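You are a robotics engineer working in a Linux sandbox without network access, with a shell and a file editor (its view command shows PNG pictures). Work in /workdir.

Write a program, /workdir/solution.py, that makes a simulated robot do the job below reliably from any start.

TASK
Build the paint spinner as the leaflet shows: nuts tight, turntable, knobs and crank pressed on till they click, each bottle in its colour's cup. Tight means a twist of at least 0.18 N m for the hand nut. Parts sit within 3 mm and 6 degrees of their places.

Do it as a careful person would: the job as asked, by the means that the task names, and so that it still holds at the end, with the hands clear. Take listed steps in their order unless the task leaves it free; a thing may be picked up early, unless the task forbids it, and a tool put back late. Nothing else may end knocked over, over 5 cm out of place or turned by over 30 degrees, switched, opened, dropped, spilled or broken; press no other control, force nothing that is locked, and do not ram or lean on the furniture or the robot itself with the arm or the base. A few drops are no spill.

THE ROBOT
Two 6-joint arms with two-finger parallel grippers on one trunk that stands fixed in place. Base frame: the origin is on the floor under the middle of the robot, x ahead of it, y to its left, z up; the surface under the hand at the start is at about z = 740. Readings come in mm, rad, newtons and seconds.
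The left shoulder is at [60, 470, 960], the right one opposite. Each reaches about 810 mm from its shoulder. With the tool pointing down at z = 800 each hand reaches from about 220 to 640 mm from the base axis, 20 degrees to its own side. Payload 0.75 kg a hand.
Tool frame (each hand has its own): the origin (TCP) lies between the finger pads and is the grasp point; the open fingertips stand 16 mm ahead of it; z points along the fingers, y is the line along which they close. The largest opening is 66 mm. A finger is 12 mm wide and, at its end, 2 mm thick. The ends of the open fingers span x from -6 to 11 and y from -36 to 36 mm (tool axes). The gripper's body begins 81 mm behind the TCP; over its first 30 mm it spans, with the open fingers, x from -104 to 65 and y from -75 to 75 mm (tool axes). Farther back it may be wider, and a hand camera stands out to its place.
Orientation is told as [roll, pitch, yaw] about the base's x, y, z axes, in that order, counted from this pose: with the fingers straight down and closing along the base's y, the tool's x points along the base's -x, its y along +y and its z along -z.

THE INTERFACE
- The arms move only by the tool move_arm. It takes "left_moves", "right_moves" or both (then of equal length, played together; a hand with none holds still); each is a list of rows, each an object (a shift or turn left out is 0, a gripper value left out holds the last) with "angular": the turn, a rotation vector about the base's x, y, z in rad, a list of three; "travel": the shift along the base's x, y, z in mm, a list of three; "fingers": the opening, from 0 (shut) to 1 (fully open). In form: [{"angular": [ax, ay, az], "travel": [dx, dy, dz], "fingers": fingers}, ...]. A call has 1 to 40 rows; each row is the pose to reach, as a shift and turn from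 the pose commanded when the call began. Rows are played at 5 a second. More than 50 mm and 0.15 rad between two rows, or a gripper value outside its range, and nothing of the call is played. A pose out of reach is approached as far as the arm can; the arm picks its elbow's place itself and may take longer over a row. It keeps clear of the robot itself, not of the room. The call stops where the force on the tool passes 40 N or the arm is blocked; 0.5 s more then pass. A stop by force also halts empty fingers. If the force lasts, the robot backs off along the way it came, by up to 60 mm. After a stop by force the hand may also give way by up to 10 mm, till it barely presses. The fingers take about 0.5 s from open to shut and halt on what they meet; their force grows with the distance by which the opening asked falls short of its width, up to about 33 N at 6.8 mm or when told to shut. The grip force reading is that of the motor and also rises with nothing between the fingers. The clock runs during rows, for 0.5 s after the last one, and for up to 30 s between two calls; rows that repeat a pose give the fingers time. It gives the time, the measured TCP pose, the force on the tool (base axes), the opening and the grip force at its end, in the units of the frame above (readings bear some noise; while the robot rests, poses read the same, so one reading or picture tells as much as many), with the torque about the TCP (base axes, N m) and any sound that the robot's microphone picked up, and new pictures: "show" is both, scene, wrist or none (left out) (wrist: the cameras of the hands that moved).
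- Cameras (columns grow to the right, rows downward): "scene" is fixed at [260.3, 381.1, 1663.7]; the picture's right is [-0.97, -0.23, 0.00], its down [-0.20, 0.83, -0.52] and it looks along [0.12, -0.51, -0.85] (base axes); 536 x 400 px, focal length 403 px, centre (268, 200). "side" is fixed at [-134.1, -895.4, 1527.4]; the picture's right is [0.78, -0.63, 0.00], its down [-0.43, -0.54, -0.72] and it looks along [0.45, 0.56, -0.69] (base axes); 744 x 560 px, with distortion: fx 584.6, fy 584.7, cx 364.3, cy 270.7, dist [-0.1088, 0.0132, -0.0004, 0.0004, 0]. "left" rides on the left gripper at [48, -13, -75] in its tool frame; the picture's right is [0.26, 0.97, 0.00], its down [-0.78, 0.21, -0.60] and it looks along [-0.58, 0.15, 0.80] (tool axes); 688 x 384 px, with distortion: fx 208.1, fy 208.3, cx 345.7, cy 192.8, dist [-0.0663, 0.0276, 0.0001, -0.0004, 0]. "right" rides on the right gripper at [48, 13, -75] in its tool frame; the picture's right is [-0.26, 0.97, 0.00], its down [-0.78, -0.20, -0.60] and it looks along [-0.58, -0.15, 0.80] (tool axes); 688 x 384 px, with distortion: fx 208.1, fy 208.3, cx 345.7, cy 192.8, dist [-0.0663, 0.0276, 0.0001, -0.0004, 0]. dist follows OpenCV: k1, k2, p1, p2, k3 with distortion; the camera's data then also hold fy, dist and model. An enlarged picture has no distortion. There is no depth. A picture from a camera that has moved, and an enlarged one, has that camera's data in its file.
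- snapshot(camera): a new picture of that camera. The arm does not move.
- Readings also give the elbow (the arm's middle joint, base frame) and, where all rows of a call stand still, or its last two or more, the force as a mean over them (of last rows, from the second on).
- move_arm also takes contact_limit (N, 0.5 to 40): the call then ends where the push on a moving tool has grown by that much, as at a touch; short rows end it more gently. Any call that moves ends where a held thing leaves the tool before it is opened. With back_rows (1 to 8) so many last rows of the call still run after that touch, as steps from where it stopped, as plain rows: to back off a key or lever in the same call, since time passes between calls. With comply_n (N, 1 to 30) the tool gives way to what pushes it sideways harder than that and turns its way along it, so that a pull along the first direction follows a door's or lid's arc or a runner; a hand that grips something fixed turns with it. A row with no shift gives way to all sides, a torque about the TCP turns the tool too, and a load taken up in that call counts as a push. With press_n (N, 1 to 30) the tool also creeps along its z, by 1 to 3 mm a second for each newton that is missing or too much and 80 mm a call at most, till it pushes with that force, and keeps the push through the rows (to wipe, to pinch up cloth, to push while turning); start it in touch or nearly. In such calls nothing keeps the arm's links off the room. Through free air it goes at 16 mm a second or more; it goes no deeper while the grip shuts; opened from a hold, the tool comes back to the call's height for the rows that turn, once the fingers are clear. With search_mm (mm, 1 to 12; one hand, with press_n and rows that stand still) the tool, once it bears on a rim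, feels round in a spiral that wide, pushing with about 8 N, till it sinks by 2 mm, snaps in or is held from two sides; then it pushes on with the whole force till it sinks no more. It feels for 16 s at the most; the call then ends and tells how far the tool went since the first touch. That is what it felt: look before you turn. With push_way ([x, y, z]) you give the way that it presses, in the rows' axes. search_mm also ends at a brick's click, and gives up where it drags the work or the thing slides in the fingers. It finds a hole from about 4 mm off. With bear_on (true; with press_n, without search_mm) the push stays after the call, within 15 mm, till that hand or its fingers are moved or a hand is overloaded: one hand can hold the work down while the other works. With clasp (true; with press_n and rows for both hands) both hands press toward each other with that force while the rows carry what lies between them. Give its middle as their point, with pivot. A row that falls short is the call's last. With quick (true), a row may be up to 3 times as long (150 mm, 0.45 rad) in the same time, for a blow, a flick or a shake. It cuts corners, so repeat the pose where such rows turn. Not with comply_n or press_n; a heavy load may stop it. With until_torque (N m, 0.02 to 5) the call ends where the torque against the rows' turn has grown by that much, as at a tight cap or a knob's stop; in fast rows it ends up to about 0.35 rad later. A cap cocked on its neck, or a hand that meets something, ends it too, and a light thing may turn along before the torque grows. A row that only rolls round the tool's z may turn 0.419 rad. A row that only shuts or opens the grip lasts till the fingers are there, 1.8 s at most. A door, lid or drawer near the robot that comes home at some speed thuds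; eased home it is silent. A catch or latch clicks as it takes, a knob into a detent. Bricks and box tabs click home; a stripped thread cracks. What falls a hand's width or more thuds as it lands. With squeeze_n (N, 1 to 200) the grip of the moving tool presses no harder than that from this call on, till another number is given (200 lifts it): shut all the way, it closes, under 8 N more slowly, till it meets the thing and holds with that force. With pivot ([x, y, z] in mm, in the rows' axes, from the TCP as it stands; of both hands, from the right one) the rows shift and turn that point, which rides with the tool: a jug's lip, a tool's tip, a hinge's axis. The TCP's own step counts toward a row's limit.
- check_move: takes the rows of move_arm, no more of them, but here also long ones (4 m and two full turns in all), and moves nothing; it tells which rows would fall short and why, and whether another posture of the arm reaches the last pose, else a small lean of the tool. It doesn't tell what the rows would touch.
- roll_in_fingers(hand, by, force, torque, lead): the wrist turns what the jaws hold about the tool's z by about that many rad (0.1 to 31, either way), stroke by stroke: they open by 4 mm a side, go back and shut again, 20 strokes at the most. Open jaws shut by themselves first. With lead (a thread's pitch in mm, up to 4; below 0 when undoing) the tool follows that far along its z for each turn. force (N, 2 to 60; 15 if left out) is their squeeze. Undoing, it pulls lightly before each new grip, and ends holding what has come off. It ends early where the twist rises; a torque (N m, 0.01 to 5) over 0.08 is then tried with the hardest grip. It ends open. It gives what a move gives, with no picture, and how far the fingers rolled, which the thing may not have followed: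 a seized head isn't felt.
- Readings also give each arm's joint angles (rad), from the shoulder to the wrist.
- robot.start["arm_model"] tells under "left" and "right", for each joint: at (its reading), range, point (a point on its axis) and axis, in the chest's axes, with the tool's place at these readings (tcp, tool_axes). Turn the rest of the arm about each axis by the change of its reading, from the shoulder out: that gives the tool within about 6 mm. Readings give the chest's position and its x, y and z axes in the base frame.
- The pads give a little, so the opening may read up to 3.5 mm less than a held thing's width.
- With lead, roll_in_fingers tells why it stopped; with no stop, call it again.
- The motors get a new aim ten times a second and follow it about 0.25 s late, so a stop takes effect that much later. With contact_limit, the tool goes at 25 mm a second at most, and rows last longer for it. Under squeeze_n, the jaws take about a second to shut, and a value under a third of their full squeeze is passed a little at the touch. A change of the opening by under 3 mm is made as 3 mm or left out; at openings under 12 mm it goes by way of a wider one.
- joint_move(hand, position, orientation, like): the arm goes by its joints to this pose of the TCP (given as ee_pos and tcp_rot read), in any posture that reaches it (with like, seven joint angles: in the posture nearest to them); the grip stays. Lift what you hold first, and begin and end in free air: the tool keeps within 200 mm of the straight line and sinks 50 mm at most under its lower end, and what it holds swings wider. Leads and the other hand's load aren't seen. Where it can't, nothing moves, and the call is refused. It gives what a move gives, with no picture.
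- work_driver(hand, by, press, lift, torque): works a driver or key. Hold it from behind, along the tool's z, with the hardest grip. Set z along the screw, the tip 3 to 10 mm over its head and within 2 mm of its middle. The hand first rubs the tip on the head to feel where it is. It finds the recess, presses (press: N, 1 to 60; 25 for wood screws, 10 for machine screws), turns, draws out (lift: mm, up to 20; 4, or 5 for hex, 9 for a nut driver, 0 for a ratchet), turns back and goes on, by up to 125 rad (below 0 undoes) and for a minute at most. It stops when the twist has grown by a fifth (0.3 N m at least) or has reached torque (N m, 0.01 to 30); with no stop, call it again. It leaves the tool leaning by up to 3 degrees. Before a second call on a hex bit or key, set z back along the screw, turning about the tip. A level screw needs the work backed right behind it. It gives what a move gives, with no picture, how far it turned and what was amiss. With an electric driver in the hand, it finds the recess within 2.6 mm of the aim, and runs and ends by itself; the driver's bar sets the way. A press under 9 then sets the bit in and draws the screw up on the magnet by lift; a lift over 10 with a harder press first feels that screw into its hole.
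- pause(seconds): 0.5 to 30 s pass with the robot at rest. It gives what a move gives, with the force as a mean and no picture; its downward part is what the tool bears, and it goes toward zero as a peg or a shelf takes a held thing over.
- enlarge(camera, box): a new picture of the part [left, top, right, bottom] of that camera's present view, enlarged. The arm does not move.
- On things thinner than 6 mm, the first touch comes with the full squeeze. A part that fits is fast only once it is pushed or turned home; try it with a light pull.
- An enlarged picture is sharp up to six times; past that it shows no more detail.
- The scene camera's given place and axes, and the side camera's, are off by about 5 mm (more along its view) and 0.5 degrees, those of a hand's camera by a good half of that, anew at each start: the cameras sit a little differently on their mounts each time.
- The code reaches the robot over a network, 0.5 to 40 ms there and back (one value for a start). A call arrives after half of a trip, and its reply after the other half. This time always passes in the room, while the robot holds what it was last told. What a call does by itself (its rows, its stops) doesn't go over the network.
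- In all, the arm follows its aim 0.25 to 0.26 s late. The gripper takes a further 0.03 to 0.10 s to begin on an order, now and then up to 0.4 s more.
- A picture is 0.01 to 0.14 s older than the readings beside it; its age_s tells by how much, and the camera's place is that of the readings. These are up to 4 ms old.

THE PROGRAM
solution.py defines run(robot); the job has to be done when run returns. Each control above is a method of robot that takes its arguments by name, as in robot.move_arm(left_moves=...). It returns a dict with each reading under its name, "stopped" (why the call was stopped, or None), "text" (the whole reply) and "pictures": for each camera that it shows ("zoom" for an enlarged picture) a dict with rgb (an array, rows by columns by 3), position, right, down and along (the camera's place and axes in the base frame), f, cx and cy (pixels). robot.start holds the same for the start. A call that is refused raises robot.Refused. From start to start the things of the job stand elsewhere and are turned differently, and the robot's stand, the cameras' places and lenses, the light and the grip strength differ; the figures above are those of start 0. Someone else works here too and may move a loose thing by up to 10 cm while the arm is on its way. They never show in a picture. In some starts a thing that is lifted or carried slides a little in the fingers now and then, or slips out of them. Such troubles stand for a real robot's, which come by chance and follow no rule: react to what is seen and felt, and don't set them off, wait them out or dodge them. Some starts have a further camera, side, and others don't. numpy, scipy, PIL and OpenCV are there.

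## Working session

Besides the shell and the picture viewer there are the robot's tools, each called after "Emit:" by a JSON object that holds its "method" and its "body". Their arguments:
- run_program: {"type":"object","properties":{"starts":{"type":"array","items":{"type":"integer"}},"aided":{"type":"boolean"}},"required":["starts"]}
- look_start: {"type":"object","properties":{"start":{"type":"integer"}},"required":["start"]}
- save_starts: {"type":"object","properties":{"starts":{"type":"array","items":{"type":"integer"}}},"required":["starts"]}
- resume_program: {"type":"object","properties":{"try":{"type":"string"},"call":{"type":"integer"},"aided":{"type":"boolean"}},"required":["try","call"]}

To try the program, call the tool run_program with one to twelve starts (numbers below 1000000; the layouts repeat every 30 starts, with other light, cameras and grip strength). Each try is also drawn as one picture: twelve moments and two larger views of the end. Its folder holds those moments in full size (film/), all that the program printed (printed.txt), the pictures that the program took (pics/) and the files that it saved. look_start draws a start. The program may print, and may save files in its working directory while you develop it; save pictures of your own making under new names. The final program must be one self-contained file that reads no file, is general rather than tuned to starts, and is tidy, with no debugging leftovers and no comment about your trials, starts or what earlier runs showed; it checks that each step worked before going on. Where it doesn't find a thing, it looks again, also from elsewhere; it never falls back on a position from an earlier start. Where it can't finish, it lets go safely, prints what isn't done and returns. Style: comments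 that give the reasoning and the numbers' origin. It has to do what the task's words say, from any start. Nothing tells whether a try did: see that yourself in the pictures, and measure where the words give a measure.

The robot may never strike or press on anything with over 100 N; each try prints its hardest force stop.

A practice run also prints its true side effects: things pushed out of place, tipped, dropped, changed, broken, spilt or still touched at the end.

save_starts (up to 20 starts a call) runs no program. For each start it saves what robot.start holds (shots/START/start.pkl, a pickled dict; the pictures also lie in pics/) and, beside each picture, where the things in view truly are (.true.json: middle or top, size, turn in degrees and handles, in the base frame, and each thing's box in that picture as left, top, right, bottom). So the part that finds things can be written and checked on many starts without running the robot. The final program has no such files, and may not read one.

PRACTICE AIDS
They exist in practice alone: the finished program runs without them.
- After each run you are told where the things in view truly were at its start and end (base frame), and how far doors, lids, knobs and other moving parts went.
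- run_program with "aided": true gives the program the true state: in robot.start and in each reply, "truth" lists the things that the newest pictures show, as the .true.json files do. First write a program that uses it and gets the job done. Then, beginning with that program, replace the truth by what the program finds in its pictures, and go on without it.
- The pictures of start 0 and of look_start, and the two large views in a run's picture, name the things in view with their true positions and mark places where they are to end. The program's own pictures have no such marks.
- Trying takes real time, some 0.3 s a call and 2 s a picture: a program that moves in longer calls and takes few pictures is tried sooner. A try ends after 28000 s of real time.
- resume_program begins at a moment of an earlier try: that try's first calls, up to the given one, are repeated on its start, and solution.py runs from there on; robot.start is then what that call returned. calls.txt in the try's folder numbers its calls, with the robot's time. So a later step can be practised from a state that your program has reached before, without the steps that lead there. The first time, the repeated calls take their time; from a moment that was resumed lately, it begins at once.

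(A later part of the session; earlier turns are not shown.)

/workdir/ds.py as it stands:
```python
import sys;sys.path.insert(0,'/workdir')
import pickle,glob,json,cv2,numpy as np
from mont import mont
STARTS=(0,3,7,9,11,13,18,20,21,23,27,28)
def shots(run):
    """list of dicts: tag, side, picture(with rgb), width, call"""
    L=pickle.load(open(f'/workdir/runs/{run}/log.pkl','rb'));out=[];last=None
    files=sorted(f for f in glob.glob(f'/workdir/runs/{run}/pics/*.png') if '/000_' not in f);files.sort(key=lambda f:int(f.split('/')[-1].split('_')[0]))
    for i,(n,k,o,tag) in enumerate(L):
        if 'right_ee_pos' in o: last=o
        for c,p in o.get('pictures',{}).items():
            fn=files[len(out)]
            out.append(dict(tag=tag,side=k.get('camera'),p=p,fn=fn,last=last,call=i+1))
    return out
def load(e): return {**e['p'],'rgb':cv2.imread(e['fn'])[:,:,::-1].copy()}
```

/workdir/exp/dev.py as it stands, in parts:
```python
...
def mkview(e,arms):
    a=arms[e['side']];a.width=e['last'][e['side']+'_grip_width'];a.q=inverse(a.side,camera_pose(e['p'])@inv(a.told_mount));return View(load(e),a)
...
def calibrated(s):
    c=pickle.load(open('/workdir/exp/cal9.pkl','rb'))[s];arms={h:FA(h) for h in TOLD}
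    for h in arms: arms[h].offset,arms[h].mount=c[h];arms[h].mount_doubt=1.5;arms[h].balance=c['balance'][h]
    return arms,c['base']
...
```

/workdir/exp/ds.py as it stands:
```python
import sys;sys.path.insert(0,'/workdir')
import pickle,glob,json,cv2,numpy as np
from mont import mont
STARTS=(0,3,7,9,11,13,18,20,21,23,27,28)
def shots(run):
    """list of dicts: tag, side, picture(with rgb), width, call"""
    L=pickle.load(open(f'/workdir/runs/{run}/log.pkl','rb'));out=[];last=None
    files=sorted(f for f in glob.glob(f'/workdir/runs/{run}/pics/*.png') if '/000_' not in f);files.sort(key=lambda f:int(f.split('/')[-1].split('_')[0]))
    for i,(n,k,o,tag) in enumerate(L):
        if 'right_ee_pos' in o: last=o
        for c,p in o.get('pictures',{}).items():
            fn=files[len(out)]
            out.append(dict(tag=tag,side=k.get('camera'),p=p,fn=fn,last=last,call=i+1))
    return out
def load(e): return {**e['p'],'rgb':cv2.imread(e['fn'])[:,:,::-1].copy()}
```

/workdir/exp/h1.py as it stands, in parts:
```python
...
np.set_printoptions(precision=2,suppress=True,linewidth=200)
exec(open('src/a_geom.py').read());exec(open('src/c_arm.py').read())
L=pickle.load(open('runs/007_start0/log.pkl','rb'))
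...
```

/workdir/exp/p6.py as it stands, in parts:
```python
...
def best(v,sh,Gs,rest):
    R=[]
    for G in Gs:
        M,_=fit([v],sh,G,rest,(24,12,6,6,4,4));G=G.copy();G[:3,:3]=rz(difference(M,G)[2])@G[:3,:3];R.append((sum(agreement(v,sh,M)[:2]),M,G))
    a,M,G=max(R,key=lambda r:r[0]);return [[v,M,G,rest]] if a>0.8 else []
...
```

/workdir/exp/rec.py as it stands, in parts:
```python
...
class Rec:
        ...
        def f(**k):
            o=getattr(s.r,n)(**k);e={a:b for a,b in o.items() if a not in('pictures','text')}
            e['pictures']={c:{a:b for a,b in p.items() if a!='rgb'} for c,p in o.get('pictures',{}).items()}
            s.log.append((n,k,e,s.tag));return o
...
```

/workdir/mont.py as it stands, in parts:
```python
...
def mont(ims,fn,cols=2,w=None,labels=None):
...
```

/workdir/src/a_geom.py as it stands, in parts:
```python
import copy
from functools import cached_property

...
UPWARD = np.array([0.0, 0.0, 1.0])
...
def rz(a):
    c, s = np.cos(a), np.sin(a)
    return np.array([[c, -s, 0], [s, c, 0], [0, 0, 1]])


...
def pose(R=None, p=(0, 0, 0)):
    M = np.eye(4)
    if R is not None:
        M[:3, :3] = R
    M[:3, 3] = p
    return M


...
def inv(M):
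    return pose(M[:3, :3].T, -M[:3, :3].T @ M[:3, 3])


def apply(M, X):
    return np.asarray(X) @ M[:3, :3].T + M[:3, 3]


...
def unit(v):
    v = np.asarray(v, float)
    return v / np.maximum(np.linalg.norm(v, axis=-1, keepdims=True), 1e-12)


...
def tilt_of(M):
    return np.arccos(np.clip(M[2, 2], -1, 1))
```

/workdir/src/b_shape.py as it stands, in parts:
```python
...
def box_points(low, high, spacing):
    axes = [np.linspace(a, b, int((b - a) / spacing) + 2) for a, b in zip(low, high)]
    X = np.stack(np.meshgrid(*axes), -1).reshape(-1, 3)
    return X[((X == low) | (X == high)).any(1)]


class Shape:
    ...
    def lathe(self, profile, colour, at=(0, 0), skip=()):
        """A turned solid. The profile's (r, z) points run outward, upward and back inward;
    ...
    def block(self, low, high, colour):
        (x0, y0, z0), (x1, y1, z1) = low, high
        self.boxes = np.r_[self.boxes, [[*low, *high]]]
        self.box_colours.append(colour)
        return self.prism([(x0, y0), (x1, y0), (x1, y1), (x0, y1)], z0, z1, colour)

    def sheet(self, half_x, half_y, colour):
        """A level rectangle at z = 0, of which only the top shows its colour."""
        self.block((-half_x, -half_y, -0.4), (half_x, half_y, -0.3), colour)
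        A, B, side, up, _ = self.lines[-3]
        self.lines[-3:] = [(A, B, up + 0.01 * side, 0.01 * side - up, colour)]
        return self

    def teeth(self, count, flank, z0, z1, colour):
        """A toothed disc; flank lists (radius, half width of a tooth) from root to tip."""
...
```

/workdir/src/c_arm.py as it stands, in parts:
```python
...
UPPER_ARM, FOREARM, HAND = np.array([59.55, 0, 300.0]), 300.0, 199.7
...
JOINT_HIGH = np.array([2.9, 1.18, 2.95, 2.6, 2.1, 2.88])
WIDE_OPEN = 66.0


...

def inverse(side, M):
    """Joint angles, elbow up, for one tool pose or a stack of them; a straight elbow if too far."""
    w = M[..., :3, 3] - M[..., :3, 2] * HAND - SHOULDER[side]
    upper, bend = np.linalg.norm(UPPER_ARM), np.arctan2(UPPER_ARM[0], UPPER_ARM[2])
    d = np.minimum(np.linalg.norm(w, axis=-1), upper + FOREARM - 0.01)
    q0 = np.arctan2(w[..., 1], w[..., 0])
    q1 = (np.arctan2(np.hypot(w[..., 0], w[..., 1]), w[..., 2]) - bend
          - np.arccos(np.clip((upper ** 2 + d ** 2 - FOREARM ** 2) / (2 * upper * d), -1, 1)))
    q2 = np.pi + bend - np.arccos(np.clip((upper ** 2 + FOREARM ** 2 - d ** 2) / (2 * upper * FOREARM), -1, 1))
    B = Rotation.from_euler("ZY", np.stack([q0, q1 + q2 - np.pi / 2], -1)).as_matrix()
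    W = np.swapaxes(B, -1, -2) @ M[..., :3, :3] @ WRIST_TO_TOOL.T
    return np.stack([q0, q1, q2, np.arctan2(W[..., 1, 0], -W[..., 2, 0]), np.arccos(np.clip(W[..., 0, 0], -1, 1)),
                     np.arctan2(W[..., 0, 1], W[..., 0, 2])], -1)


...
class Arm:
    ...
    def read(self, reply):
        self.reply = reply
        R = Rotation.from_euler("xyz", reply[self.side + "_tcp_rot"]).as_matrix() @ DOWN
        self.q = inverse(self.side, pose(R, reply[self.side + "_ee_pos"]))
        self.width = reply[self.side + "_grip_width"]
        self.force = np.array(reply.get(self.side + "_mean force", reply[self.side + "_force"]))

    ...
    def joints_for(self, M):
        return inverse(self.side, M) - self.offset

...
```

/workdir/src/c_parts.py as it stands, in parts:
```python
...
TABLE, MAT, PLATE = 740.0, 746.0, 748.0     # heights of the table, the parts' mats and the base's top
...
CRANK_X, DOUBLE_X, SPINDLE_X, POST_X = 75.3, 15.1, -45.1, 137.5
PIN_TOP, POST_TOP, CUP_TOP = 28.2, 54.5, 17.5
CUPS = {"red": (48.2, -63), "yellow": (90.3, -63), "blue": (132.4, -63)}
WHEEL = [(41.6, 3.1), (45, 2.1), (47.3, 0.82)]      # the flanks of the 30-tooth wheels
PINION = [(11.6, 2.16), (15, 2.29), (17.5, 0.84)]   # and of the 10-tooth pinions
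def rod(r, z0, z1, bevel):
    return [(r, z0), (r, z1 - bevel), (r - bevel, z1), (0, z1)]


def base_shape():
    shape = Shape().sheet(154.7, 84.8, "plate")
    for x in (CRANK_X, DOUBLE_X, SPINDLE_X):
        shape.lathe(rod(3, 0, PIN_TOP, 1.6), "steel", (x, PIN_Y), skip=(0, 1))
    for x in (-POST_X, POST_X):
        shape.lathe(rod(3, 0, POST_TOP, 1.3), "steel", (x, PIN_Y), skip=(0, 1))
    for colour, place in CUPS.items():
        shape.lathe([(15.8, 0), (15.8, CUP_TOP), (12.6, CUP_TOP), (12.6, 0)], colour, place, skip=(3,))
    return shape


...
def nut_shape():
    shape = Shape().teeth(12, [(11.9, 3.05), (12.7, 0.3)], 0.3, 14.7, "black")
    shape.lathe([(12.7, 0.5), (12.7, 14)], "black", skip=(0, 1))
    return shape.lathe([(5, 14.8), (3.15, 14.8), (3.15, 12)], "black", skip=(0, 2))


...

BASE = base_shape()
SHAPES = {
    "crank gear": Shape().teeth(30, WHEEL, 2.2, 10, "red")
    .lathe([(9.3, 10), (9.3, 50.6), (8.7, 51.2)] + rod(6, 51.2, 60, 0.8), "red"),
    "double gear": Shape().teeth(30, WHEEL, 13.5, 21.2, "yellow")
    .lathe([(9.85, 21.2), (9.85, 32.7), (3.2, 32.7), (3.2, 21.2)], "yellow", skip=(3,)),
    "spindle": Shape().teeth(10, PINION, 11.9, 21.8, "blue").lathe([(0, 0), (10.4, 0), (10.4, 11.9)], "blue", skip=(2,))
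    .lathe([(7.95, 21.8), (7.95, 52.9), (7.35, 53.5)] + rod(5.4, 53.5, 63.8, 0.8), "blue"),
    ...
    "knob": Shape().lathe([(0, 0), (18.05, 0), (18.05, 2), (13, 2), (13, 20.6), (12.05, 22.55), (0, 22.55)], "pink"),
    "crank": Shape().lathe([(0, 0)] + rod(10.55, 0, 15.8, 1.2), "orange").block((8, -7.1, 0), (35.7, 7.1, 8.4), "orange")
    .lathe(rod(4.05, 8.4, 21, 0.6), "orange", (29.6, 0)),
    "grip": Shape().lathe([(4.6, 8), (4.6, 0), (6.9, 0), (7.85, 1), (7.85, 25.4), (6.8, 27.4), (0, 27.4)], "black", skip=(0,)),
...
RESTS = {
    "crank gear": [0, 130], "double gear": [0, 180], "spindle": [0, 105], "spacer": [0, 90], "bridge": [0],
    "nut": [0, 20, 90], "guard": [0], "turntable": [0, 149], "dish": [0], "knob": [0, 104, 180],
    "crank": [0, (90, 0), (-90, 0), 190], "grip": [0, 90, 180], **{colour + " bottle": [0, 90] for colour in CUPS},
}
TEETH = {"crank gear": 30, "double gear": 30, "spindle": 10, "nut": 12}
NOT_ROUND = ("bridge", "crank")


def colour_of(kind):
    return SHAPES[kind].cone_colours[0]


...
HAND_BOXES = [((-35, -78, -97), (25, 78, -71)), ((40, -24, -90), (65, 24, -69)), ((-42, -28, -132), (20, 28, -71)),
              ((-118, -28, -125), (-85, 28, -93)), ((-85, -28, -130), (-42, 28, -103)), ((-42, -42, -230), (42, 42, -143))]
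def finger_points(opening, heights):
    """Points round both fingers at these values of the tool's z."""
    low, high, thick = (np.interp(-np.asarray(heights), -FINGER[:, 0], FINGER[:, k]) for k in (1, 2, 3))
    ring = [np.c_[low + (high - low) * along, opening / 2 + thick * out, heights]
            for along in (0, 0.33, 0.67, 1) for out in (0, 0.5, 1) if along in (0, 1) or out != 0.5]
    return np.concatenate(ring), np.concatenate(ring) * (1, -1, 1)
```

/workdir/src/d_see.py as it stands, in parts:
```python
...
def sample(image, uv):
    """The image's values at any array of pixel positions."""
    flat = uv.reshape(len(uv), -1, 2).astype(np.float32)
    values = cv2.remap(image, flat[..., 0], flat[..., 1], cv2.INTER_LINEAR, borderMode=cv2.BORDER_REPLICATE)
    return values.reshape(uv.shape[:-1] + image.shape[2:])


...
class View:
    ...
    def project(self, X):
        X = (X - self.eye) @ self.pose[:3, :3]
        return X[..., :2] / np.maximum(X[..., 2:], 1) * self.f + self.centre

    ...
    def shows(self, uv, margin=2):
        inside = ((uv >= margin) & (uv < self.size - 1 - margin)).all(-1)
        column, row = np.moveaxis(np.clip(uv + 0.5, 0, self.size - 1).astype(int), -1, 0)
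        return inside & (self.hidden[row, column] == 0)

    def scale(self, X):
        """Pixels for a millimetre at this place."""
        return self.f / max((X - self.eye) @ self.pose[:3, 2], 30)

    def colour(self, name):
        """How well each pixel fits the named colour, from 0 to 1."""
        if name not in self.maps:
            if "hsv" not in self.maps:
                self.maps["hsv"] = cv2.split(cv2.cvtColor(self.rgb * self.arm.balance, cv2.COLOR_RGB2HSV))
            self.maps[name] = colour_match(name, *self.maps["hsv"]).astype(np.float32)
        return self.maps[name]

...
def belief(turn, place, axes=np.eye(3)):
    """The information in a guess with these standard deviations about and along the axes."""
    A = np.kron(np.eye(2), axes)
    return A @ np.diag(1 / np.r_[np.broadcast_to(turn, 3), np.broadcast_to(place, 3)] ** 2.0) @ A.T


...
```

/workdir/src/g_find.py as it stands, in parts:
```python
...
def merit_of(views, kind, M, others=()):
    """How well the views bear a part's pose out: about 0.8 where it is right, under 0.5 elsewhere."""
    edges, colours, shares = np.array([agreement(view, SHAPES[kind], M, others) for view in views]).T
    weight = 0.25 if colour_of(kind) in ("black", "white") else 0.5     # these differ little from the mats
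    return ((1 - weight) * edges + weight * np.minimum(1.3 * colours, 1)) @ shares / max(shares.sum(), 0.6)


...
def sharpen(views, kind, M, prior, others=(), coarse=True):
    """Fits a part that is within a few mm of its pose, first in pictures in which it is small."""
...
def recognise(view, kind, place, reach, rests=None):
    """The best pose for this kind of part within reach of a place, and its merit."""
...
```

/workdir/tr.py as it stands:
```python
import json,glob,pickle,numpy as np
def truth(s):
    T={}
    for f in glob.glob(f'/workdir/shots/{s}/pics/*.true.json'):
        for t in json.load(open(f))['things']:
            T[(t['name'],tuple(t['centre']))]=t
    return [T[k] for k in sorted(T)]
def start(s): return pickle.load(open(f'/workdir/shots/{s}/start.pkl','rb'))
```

View /workdir/v/a.jpg

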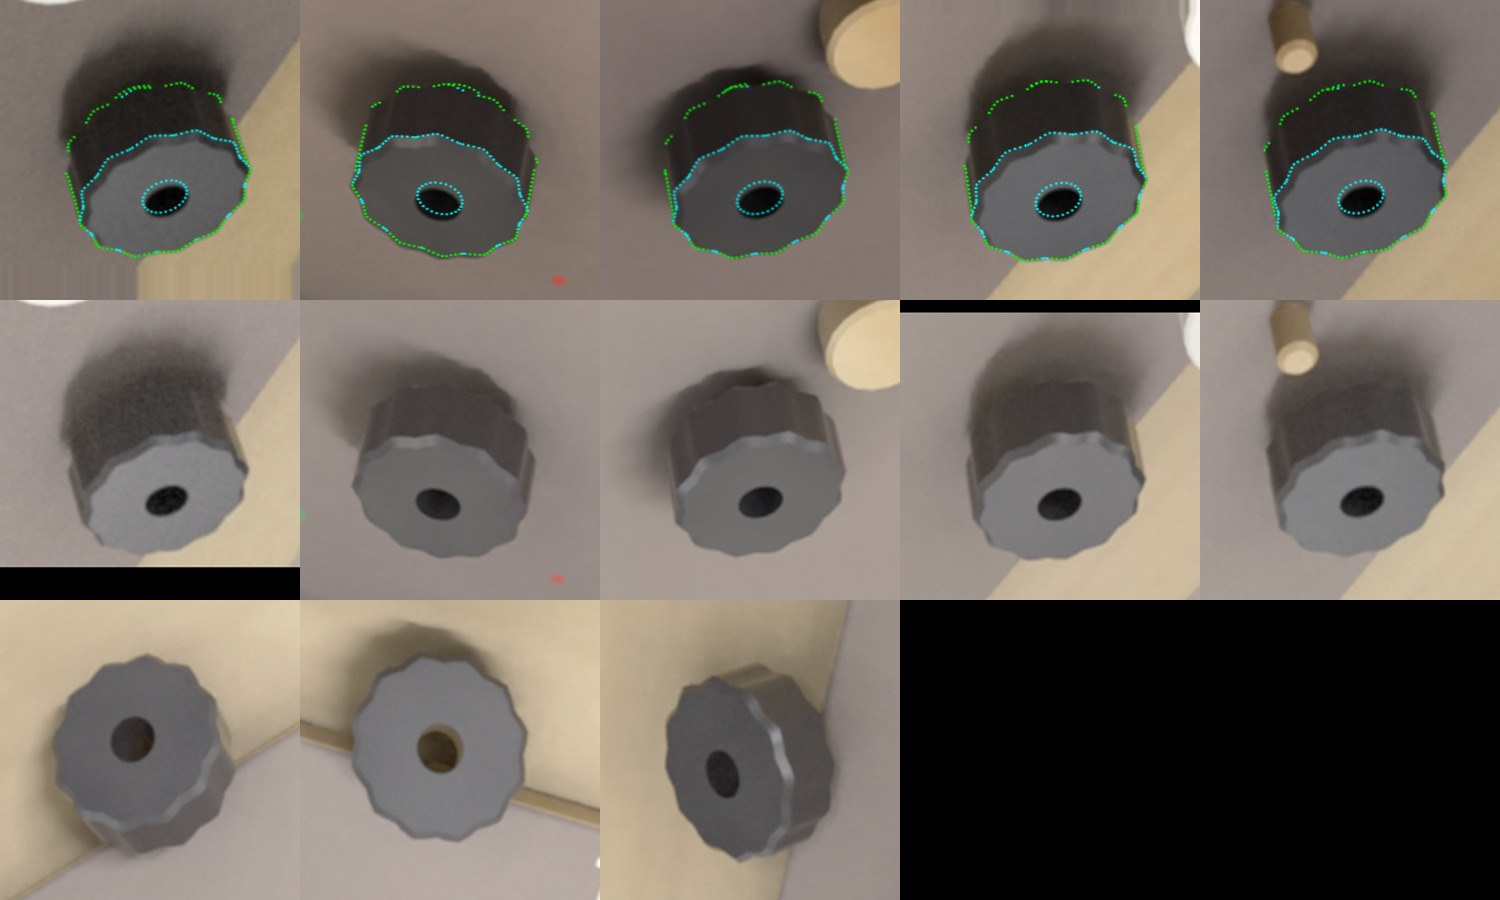

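```bash
cd /workdir
python3 - <<'E'
import re
p='src/c_parts.py';s=open(p).read()
s=s.replace('''    shape = Shape().teeth(12, [(11.9, 3.05), (12.7, 0.3)], 0.3, 14.7, "black")
    shape.lathe([(12.7, 0.5), (12.7, 14)], "black", skip=(0, 1))
    return shape.lathe([(5, 14.8), (3.15, 14.8), (3.15, 12)], "black", skip=(0, 2))''','''    shape = Shape().teeth(12, [(12, 3.08), (12.8, 0.3)], 6, 14.8, "black")
    shape.lathe([(12.5, 6), (12.5, 14.5)], "black", skip=(0, 1)).lathe([(0, 0), (7, 0), (7, 6)], "black", skip=(1, 2))
    return shape.lathe([(5, 14.9), (3.25, 14.9), (3.25, 12)], "black", skip=(0, 2))''')
s=s.replace('''    "crank": Shape().lathe([(0, 0)] + rod(10.55, 0, 15.8, 1.2), "orange").block((8, -7.1, 0), (35.7, 7.1, 8.4), "orange")
    .lathe(rod(4.05, 8.4, 21, 0.6), "orange", (29.6, 0)),''','''    "crank": Shape().lathe([(0, 0)] + rod(10.55, 0, 16.6, 1), "orange").block((8, -7.55, 0), (35.9, 7.55, 8.3), "orange")
    .lathe(rod(4, 8.3, 21, 0.6), "orange", (THROW, 0)),''')
s=s.replace('''PIN_TOP, POST_TOP, CUP_TOP = 28.2, 54.5, 17.5
''','''PIN_TOP, POST_TOP, CUP_TOP = 28.2, 54.5, 17.5
THROW = 29.4                                    # from the crank's hub to its pin
''')
s=s.replace('''    .lathe([(9.85, 21.2), (9.85, 32.7), (3.2, 32.7), (3.2, 21.2)], "yellow", skip=(3,)),''','''    .lathe([(9.85, 21.2), (9.85, 32.7), (3.2, 32.7), (3.2, 21.2)], "yellow", skip=(3,))
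    .lathe([(0, 0), (11.5, 0), (11.5, 13.5)], "yellow", skip=(1, 2)),''')
s=s.replace('''def base_shape():
    shape = Shape().sheet(154.7, 84.8, "plate")
    for x''','''def fittings(shape):
    """Adds what stands on the base's plate."""
    for x''')
s=s.replace('''BASE = base_shape()
SHAPES = {
''','''BASE, FITTINGS = fittings(Shape().sheet(154.7, 84.8, "plate")), fittings(Shape())
SHAPES = {
    "base": BASE,
''')
s=s.replace('"nut": [0, 20, 90]','"nut": [0, 35, 90, 180]')
open(p,'w').write(s)
p='src/c_arm.py';s=open(p).read()
s=s.replace('''    """Joint angles, elbow up, for one tool pose or a stack of them; a straight elbow if too far."""''','''    """Joint angles, elbow up, for one tool pose or a stack of them; pulled in if it is too far."""''')
s=s.replace('def inverse(side, M):','def inverse(side, M, stretch=605.8):')
s=s.replace("d = np.minimum(np.linalg.norm(w, axis=-1), upper + FOREARM - 0.01)","d = np.minimum(np.linalg.norm(w, axis=-1), stretch)")
s=s.replace("        return inverse(self.side, M) - self.offset","        return inverse(self.side, M, STRETCH) - self.offset")
s=s.replace("WIDE_OPEN = 66.0\n","WIDE_OPEN = 66.0\n")
open(p,'w').write(s)
E
python3 - <<'E'
import numpy as np
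u=np.hypot(59.55,300);b=np.arctan2(59.55,300)
for q2 in (0.3,0.35,0.4,0.45,0.46,0.5): print(q2,np.sqrt(u*u+300**2-2*u*300*np.cos(np.pi+b-q2)))
print(u+300)
import pickle
st=pickle.load(open('/workdir/shots/0/start.pkl','rb'));print([(j['range']) for j in st['arm_model']['right']['joints']] if 'joints' in st['arm_model']['right'] else st['arm_model']['right'])
c=pickle.load(open('/workdir/exp/cal9.pkl','rb'))
for s in c: print(s,np.round(c[s]['right'][0],3),np.round(c[s]['left'][0],3))
E
```

```text
0.3 605.0336416486432
0.35 604.0571409005207
0.4 602.7031597654084
0.45 600.9725446784371
0.46 600.5813166561815
0.5 598.8663775289069
605.8532368636958
{'at': [0.23422, 0.18361, 0.0, 1.43117, -0.00314, 1.53903, 0.23126], 'range': [[-3.05433, 3.05433], [-1.81514, 1.22173], [0.0, 0.0], [0.03491, 3.10669], [-3.05433, 3.05433], [-1.8326, 2.19911], [-3.05433, 3.05433]], 'point': [[60.0, -470.0, -48.0], [60.0, -470.0, 0.0], [60.0, -470.0, 0.0], [170.2, -443.7, 284.1], [364.6, -397.3, 275.3], [461.7, -374.2, 270.9], [460.6, -374.8, 166.2]], 'axis': [[0.0, 0.0, 1.0], [-0.232, 0.9727, 0.0], [0.0, 0.0, 0.0], [-0.232, 0.9727, 0.0], [0.9718, 0.2318, -0.0438], [-0.2322, 0.9727, -0.0031], [-0.0111, -0.0059, -0.9999]], 'slides': [False, False, False, False, False, False, False], 'tcp': [459.6, -375.3, 71.2], 'tool_axes': [[-0.9999, -0.0022, 0.0103], [-0.0022, 1.0, -0.0058], [-0.0103, -0.0059, -0.9999]]}
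0 [-0.009  0.003 -0.002  0.034  0.011 -0.019] [-0.003  0.003 -0.001  0.006  0.004 -0.018]
3 [-0.007  0.003 -0.008  0.01   0.011 -0.003] [-0.007  0.003 -0.004 -0.    -0.032  0.025]
7 [-0.03   0.003 -0.003  0.067 -0.001 -0.077] [ 0.004 -0.004 -0.005 -0.015 -0.003  0.052]
9 [ 0.014  0.004 -0.004 -0.057  0.002  0.002] [ 0.006  0.003 -0.008 -0.017  0.008 -0.032]
11 [-0.024 -0.001  0.004  0.008  0.007  0.024] [ 0.    -0.    -0.005 -0.034 -0.037  0.019]
13 [ 0.011  0.003  0.002 -0.067  0.043  0.021] [-0.004 -0.007  0.004 -0.022 -0.007  0.068]
18 [ 0.008 -0.001  0.001 -0.043  0.045  0.096] [ 0.005  0.002  0.    -0.033  0.001  0.012]
20 [ 0.004  0.001  0.003 -0.005 -0.002  0.017] [ 0.028 -0.003  0.009 -0.058  0.028  0.001]
21 [ 0.015  0.006 -0.009 -0.042 -0.002  0.081] [ 0.005 -0.003 -0.001 -0.014 -0.005 -0.011]
23 [ 0.015  0.008 -0.015 -0.063  0.025  0.024] [-0.021  0.002 -0.     0.052 -0.027 -0.017]
27 [ 0.003  0.006 -0.002  0.005 -0.001  0.035] [ 0.016 -0.001 -0.003 -0.013  0.06   0.024]
28 [ 0.016 -0.002  0.005 -0.04  -0.013  0.027] [ 0.003  0.001 -0.002 -0.008  0.001  0.025]
```

```bash
cd /workdir && sed -i 's/^WIDE_OPEN = 66.0$/STRETCH = 601.6                         # from shoulder to wrist, with the elbow just past that margin\nWIDE_OPEN = 66.0/' src/c_arm.py && cat > exp/s1.py <<'E'
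from dev import *
def survey_views(s,tags=('survey',)):
    arms,base=calibrated(s);return [mkview(e,arms) for e in shots(f'009_start{s}') if e['tag'] in tags],base
if __name__=='__main__':
    ims=[]
    for s in (11,20):
        V,base=survey_views(s)
        y,x=np.meshgrid(np.arange(520,-1100,-2.),np.arange(960,40,-2.));X=np.dstack([x,y,x*0+744]);best=np.zeros(x.shape);im=np.zeros(x.shape+(3,));cl=np.zeros(x.shape+(3,));n=np.zeros(x.shape)
        for v in V:
            uv=v.project(X);ok=v.shows(uv);w=ok*unit(v.eye-X)[...,2];m=w>best;best[m]=w[m];im[m]=(sample(v.rgb,uv)*v.arm.balance)[m]
            cl[m]=np.dstack([sample(v.colour(c),uv) for c in('wood','mat','white')])[m];n+=ok
        ims+=[(np.clip(im,0,1)**.8*255).astype(np.uint8),(cl*255).astype(np.uint8)]
    mont(ims,'v/a.jpg',2)
E
rm -f v/a.jpg; python3 exp/s1.py; python3 - <<'E'
import sys;sys.path.insert(0,'/workdir')
from tr import *
A=[]
for s in range(30):
    T=truth(s);b=[t for t in T if t['name']=='spinner base'][0]['centre']
    for t in T:
        c=np.array(t['centre']);d=c-[60,-470,0];e=c-[60,470,0];A.append([c[0],c[1]-b[1],np.hypot(*d[:2]),np.arctan2(d[1],d[0]),min(np.hypot(*d[:2]),np.hypot(*e[:2]))])
A=np.array(A);print(np.round(np.percentile(A,[0,1,5,50,95,99,100],axis=0),2))
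E
```

```text
[[ 1.9300e+02 -5.3000e+02  1.5611e+02 -9.0000e-01  1.5611e+02]
 [ 2.4974e+02 -4.6421e+02  2.1238e+02 -7.6000e-01  2.1238e+02]
 [ 2.8000e+02 -4.1205e+02  2.6030e+02 -5.9000e-01  2.5729e+02]
 [ 4.4850e+02 -2.3350e+02  5.1156e+02  1.5000e-01  4.7085e+02]
 [ 7.0615e+02  4.1125e+02  8.2361e+02  1.1700e+00  6.7171e+02]
 [ 7.7405e+02  4.5900e+02  9.0097e+02  1.2800e+00  7.3605e+02]
 [ 8.1300e+02  4.7900e+02  9.6000e+02  1.3200e+00  7.5305e+02]]
```

View /workdir/v/a.jpg

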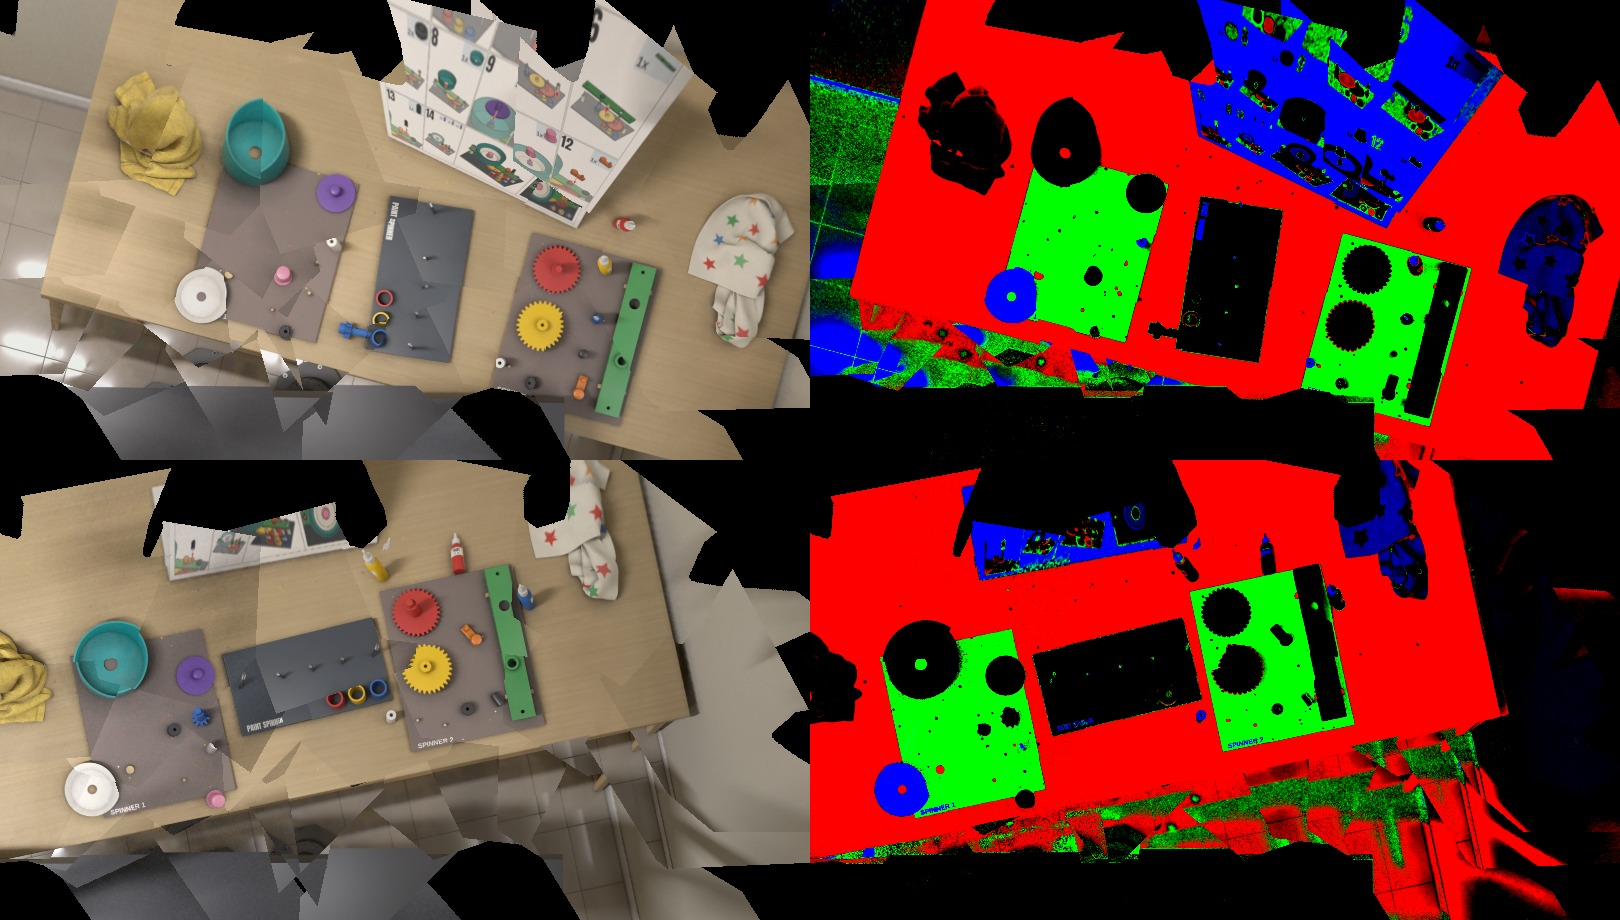

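```bash
cd /workdir && cat > src/h_room.py <<'E'


# ---------------------------------------------------------------------------------------------
# A map of the table, and of how much room there is above it.
# ---------------------------------------------------------------------------------------------

CELL, MAP_CORNER, MAP_SIZE = 2.0, np.array([40.0, -1100]), (460, 850)
CHART_HEIGHT = 752.0        # every loose part has some of its colour at about this height
PEG_TOP = 758.0             # the wooden pegs on the mats
UNSEEN = 1000.0             # nothing on the table is higher than the leaflet, at 985
LEVELS = np.r_[740:752:1, 752:790:2, 790:860:4, 860:1020:15].astype(float)


class Part:
    """A part whose pose rides with its carrier: a hand, the base or nothing."""

    def __init__(self, kind, M):
        self.kind, self.shape, self.carrier, self.local = kind, SHAPES[kind], None, M

    @property
    def M(self):
        return self.local if self.carrier is None else self.carrier.M @ self.local

    def put(self, M, carrier):
        self.carrier, self.local = carrier, M if carrier is None else inv(carrier.M) @ M

    @property
    def middle(self):
        return apply(self.M, self.shape.middle)

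    @property
    def points(self):
        return apply(self.M, self.shape.points)


def cells(X):
    return tuple(np.clip((X[..., k] - MAP_CORNER[k]) / CELL + 0.5, 0, MAP_SIZE[k] - 1).astype(int) for k in (0, 1))


def distance_to(mask):
    return cv2.distanceTransform((~mask).astype(np.uint8), cv2.DIST_L2, 5) * CELL


def footprint(X):
    """The cells under the convex hull of these points."""
    hull = cv2.convexHull(np.stack(cells(X)[::-1], -1).astype(np.int32))
    return cv2.fillConvexPoly(np.zeros(MAP_SIZE, np.uint8), hull, 1) > 0


def laid_flat(view, image, z):
    """A view's image on the map's grid, as if all that it shows lay at this height."""
    lens = np.array([[view.f, 0, view.centre[0]], [0, view.f, view.centre[1]], [0, 0, 1]])
    grid = np.c_[(0, CELL, 0), (CELL, 0, 0), np.r_[MAP_CORNER, z] - view.eye]
    return cv2.warpPerspective((image * (1 - view.hidden)).astype(np.float32), lens @ view.pose[:3, :3].T @ grid,
                               MAP_SIZE[::-1], flags=cv2.INTER_LINEAR | cv2.WARP_INVERSE_MAP)


def colour_chart(views, colours):
    """For each colour, the share of the views that show it at each cell. Tall things that only
    look like parts, such as the leaflet's drawings, fall on other cells in each view."""
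    seen, chart = 1e-3, dict.fromkeys(colours, 0)
    for view in views:
        seen = seen + laid_flat(view, 1, CHART_HEIGHT)
        for colour in colours:
            chart[colour] = chart[colour] + laid_flat(view, view.colour(colour), CHART_HEIGHT)
        view.maps.clear()
    return {colour: total / seen for colour, total in chart.items()}


def height_map(views, chart, parts):
    """The heights of all but the parts. Nothing stands in the way of a ray that ends on bare
    table, on a mat or on a known part; two views have to agree on that."""
    steps = np.array([CHART_HEIGHT, 765, 780, 800, 825, 855, 900, 950])
    passes = np.zeros((len(steps),) + MAP_SIZE, np.float32)
    for view in views:
        bare = (view.colour("wood") + view.colour("mat") > 0.4).astype(np.uint8)
        for part in parts:
            outline = cv2.convexHull(np.clip(view.project(part.points[::3]), -2e4, 2e4).astype(np.int32))
            cv2.polylines(cv2.fillConvexPoly(bare, outline, 1), [outline], True, 1, 7)
        specks = np.ones((int(9 * view.f / (view.eye[2] - TABLE)) | 1,) * 2)        # paint, print and borders
        bare = cv2.morphologyEx(cv2.morphologyEx(bare, cv2.MORPH_OPEN, np.ones((3, 3))), cv2.MORPH_CLOSE, specks)
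        passes += np.maximum.accumulate([laid_flat(view, bare, z) for z in steps])
        view.maps.clear()
    heights = np.r_[steps, UNSEEN][(passes < 1.5).sum(0)].astype(np.float32)
    wood = chart["wood"] > 0.3
    _, labels, sizes, _ = cv2.connectedComponentsWithStats(wood.astype(np.uint8))
    small = sizes[labels, cv2.CC_STAT_AREA] * CELL ** 2 < 900
    on_mat = distance_to(chart["mat"] > 0.6) < distance_to(wood & ~small) + CELL
    for part in parts:
        wood &= ~footprint(part.points)
    low = np.where(on_mat, np.where(wood & small, PEG_TOP, MAT), TABLE)
    return np.where(heights > CHART_HEIGHT, heights, low).astype(np.float32)


@cache
def hand_points(opening):
    """Points on the hand, each with the margin that it needs: rows of x, y, z, margin."""
    fingers = np.concatenate(finger_points(opening, np.r_[16:-20:-3, -20:-71:-8]))
    body = np.concatenate([box_points(low, high, 16) for low, high in HAND_BOXES])
    return np.r_[np.c_[fingers, 1 + 0.06 * (16 - fingers[:, 2])], np.c_[body, np.full(len(body), 8)]]


class Room:
    """Tells how far points are, sideways, from whatever is higher than they."""

    def __init__(self, heights, parts):
        self.heights = heights.copy()
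        for part in parts:
            X = part.points
            np.maximum.at(self.heights, cells(X), X[:, 2])
        self.field = np.zeros((len(LEVELS) + 1,) + MAP_SIZE, np.uint8)      # in quarters of a mm
        for k, level in enumerate(LEVELS):
            self.field[k + 1] = np.minimum(4 * distance_to(self.heights > level), 255)

    def clearance(self, poses, points):
        """The least room round the points, beyond their margins, at each of the poses."""
        X = points[:, :3] @ np.swapaxes(poses[:, :3, :3], 1, 2) + poses[:, None, :3, 3]
        level = np.searchsorted(LEVELS, X[..., 2] - points[:, 3])
        return (self.field[(level, *cells(X))] / 4 - CELL / 2 - points[:, 3]).min(1)
E
cat >> src/g_find.py <<'E'


def views_of(views, X, size, count):
    """Those of the views that show a place best: all round it, large and from above."""
    ring = X + size / 2 * np.array([rz(a)[:, 0] for a in np.arange(8) * np.pi / 4] + [0 * UPWARD])
    worth = [view.shows(view.project(ring)).mean() ** 3 * view.scale(X) * unit(view.eye - X)[2] for view in views]
    return [views[k] for k in np.argsort(worth)[::-1][:count] if worth[k] > 0.3 * max(worth)]


def blobs(share, kind):
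    """The middles of the patches on a colour's chart that have about the size of this kind."""
    size = SHAPES[kind].size
    mask = cv2.morphologyEx((share > 0.4).astype(np.uint8), cv2.MORPH_OPEN, np.ones((2, 2)))
    found = []
    for outline in cv2.findContours(mask, cv2.RETR_EXTERNAL, cv2.CHAIN_APPROX_NONE)[0]:
        (column, row), sides, _ = cv2.minAreaRect(outline)
        short, long = (np.sort(sides) + 1) * CELL
        if short > 0.4 * np.ptp(SHAPES[kind].points[:, 1]) and long < 1.3 * size + 20 and (size < 90 or long > size / 2):
            middle = np.r_[MAP_CORNER + np.array([row, column]) * CELL, CHART_HEIGHT]
            found.append((cv2.contourArea(outline) * CELL ** 2 / size ** 2, middle))
    return [middle for _, middle in sorted(found, key=lambda f: -f[0])[:8]]


def find_parts(views, chart, kinds, known):
    """Recognises parts of these kinds, the largest first, apart from the known ones."""
    found = []
    for kind in sorted(set(kinds), key=lambda kind: (-np.ptp(SHAPES[kind].points[:, :2], axis=0).prod(), kind)):
        taken = distance_to(np.any([footprint(part.points) for part in known + found], axis=0)) < 3
        shape, tried = SHAPES[kind], []
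        for place in blobs(chart[colour_of(kind)] * ~taken, kind):
            best = views_of(views, place, shape.size + 10, 3)
            for first in best[:2]:
                M = recognise(first, kind, place, 8 + shape.size / 5)[1]
                merits = [merit_of([view], kind, sharpen([view], kind, M, belief(0.03, 2))[0]) for view in best]
                if best[1:] or len(views) == 1:
                    tried.append((np.mean(merits), M))
            for view in best:
                view.maps.clear()
        fresh = []
        for merit, M in sorted(tried, key=lambda t: -t[0]):
            part = Part(kind, M)
            if merit > 0.45 and all(np.linalg.norm(part.middle - other.middle) > 15 for other in fresh):
                part.merit = merit
                fresh.append(part)
        found += fresh[:kinds.count(kind)]
    return found
E
sed -i 's/^from functools import cached_property/from functools import cache, cached_property/' src/a_geom.py
cat >> src/c_parts.py <<'E'
E
python3 - <<'E'
p='/workdir/src/c_parts.py';s=open(p).read()
s=s.replace('NOT_ROUND = ("bridge", "crank")\n','NOT_ROUND = ("bridge", "crank")\nKIT = list(RESTS) + ["spacer", "nut"]\n')
open(p,'w').write(s)
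E
echo "src/a_geom.py src/b_shape.py src/c_parts.py src/c_arm.py src/d_see.py src/e_cal.py src/f_start.py src/h_room.py src/g_find.py" > src/ORDER
cat > exp/s2.py <<'E'
from s1 import *
ims=[]
for s in map(int,sys.argv[1:]):
    V,base=survey_views(s);t0=time.time();B=Part('base',base)
    chart=colour_chart(V,{colour_of(k) for k in KIT}|{'wood','mat'});t1=time.time()
    P=find_parts(V,chart,KIT,[B]);t2=time.time()
    H=height_map(V+survey_views(s,('cal',))[0],chart,P+[B]);t3=time.time();R=Room(H,P+[B])
    T=truth(s);out=[]
    for p in P:
        c=[t for t in T if KIND.get(t['name'],'bottle' if 'bottle' in t['name'] else '')==p.kind.split(' ')[-1 if 'bottle' in p.kind else 0] or KIND.get(t['name'])==p.kind]
        t=min(c,key=lambda t:np.linalg.norm(t['centre']-p.middle)) if c else None
        d=np.linalg.norm((t['centre']-p.middle)[:2]) if t else 0;dt=np.degrees(tilt_of(p.M))-(t['tilt'] if t else 0)
        if d>10 or abs(dt)>9 or p.merit<0.62: out.append('%s m%.2f d%.0f tilt%.0f/%s'%(p.kind,p.merit,d,np.degrees(tilt_of(p.M)),t and t['tilt']))
    miss=list(KIT)
    for p in P: miss.remove(p.kind)
    print(s,'t %.1f %.1f %.1f %.1f'%(t1-t0,t2-t1,t3-t2,time.time()-t3),'MISS',miss,out,flush=True)
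    pickle.dump((base,H,[(p.kind,p.M) for p in P]),open(f'exp/map{s}.pkl','wb'))
    im=cv2.applyColorMap((np.clip((R.heights-738)/262,0,1)**.45*255).astype(np.uint8),cv2.COLORMAP_TURBO)[::-1,::-1,::-1];ims.append(im)
mont(ims[:4],'v/a.jpg',2)
E
rm -f v/a.jpg; python3 exp/s2.py 11 20 7 9
```

```text
11 t 1.4 24.6 2.8 0.1 MISS ['nut'] ['guard m0.91 d14 tilt4/5', 'bridge m0.87 d10 tilt2/0', 'spindle m0.58 d3 tilt100/93', 'red bottle m0.86 d11 tilt1/0', 'yellow bottle m0.87 d11 tilt0/0', 'spacer m0.46 d581 tilt84/0']
20 t 1.5 23.5 2.5 0.1 MISS ['grip', 'red bottle'] ['knob m0.92 d0 tilt12/None', 'spacer m0.48 d205 tilt93/0']
7 t 1.5 25.5 2.6 0.1 MISS ['double gear', 'spacer', 'bridge', 'red bottle', 'yellow bottle', 'spacer'] []
9 t 1.4 27.6 2.6 0.1 MISS ['grip'] ['crank m0.83 d3 tilt174/0', 'nut m0.68 d6 tilt22/0']/workdir/src/h_room.py:41: RuntimeWarning: overflow encountered in multiply
  return cv2.distanceTransform((~mask).astype(np.uint8), cv2.DIST_L2, 5) * CELL
```

View /workdir/v/a.jpg

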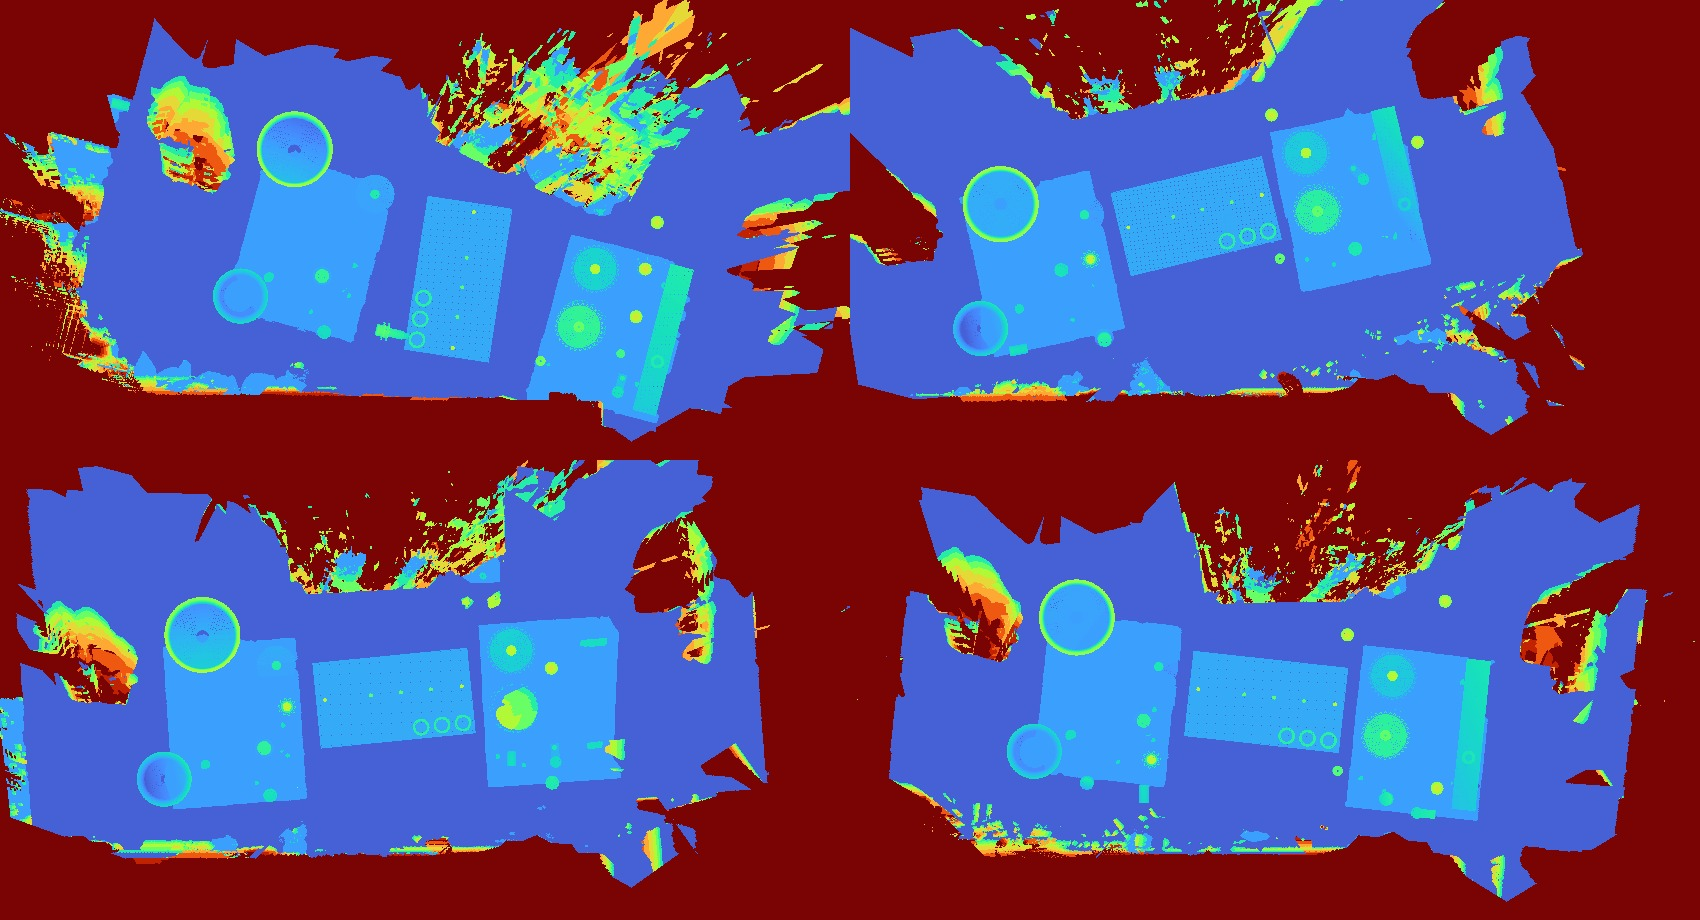

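```bash
cd /workdir && cat > exp/s3.py <<'E'
from s1 import *
PAL=dict(wood=(90,70,40),mat=(70,70,90),white=(255,255,255),black=(0,160,255),red=(255,0,0),orange=(255,128,0),yellow=(255,255,0),green=(0,255,0),teal=(0,200,200),blue=(0,0,255),purple=(150,0,255),pink=(255,130,200))
ims=[]
for s in map(int,sys.argv[1:]):
    V,base=survey_views(s);ch=colour_chart(V,list(PAL));print(s,[np.round(1/a/255,2) for a in (V[0].arm.balance,V[-1].arm.balance)])
    n=sum(laid_flat(v,1,752) for v in V)+1e-3
    im=np.dstack([sum(laid_flat(v,v.rgb[...,c]*v.arm.balance[c],752) for v in V)/n for c in range(3)])
    cl=sum(ch[k][...,None]*np.array(c) for k,c in PAL.items())
    ims+=[(np.clip(im,0,1)**.8*255).astype(np.uint8)[::-1,::-1][20:420,50:],np.clip(cl,0,255).astype(np.uint8)[::-1,::-1][20:420,50:]]
mont(ims,'v/a.jpg',2)
E
rm -f v/a.jpg; python3 exp/s3.py 7 9 20
```

```text
7 [array([1.13, 1.15, 1.16], dtype=float32), array([1.07, 1.08, 1.07], dtype=float32)]
9 [array([0.98, 0.94, 0.89], dtype=float32), array([0.86, 0.81, 0.77], dtype=float32)]
20 [array([1.02, 1.03, 1.06], dtype=float32), array([0.8 , 0.83, 0.87], dtype=float32)]
```

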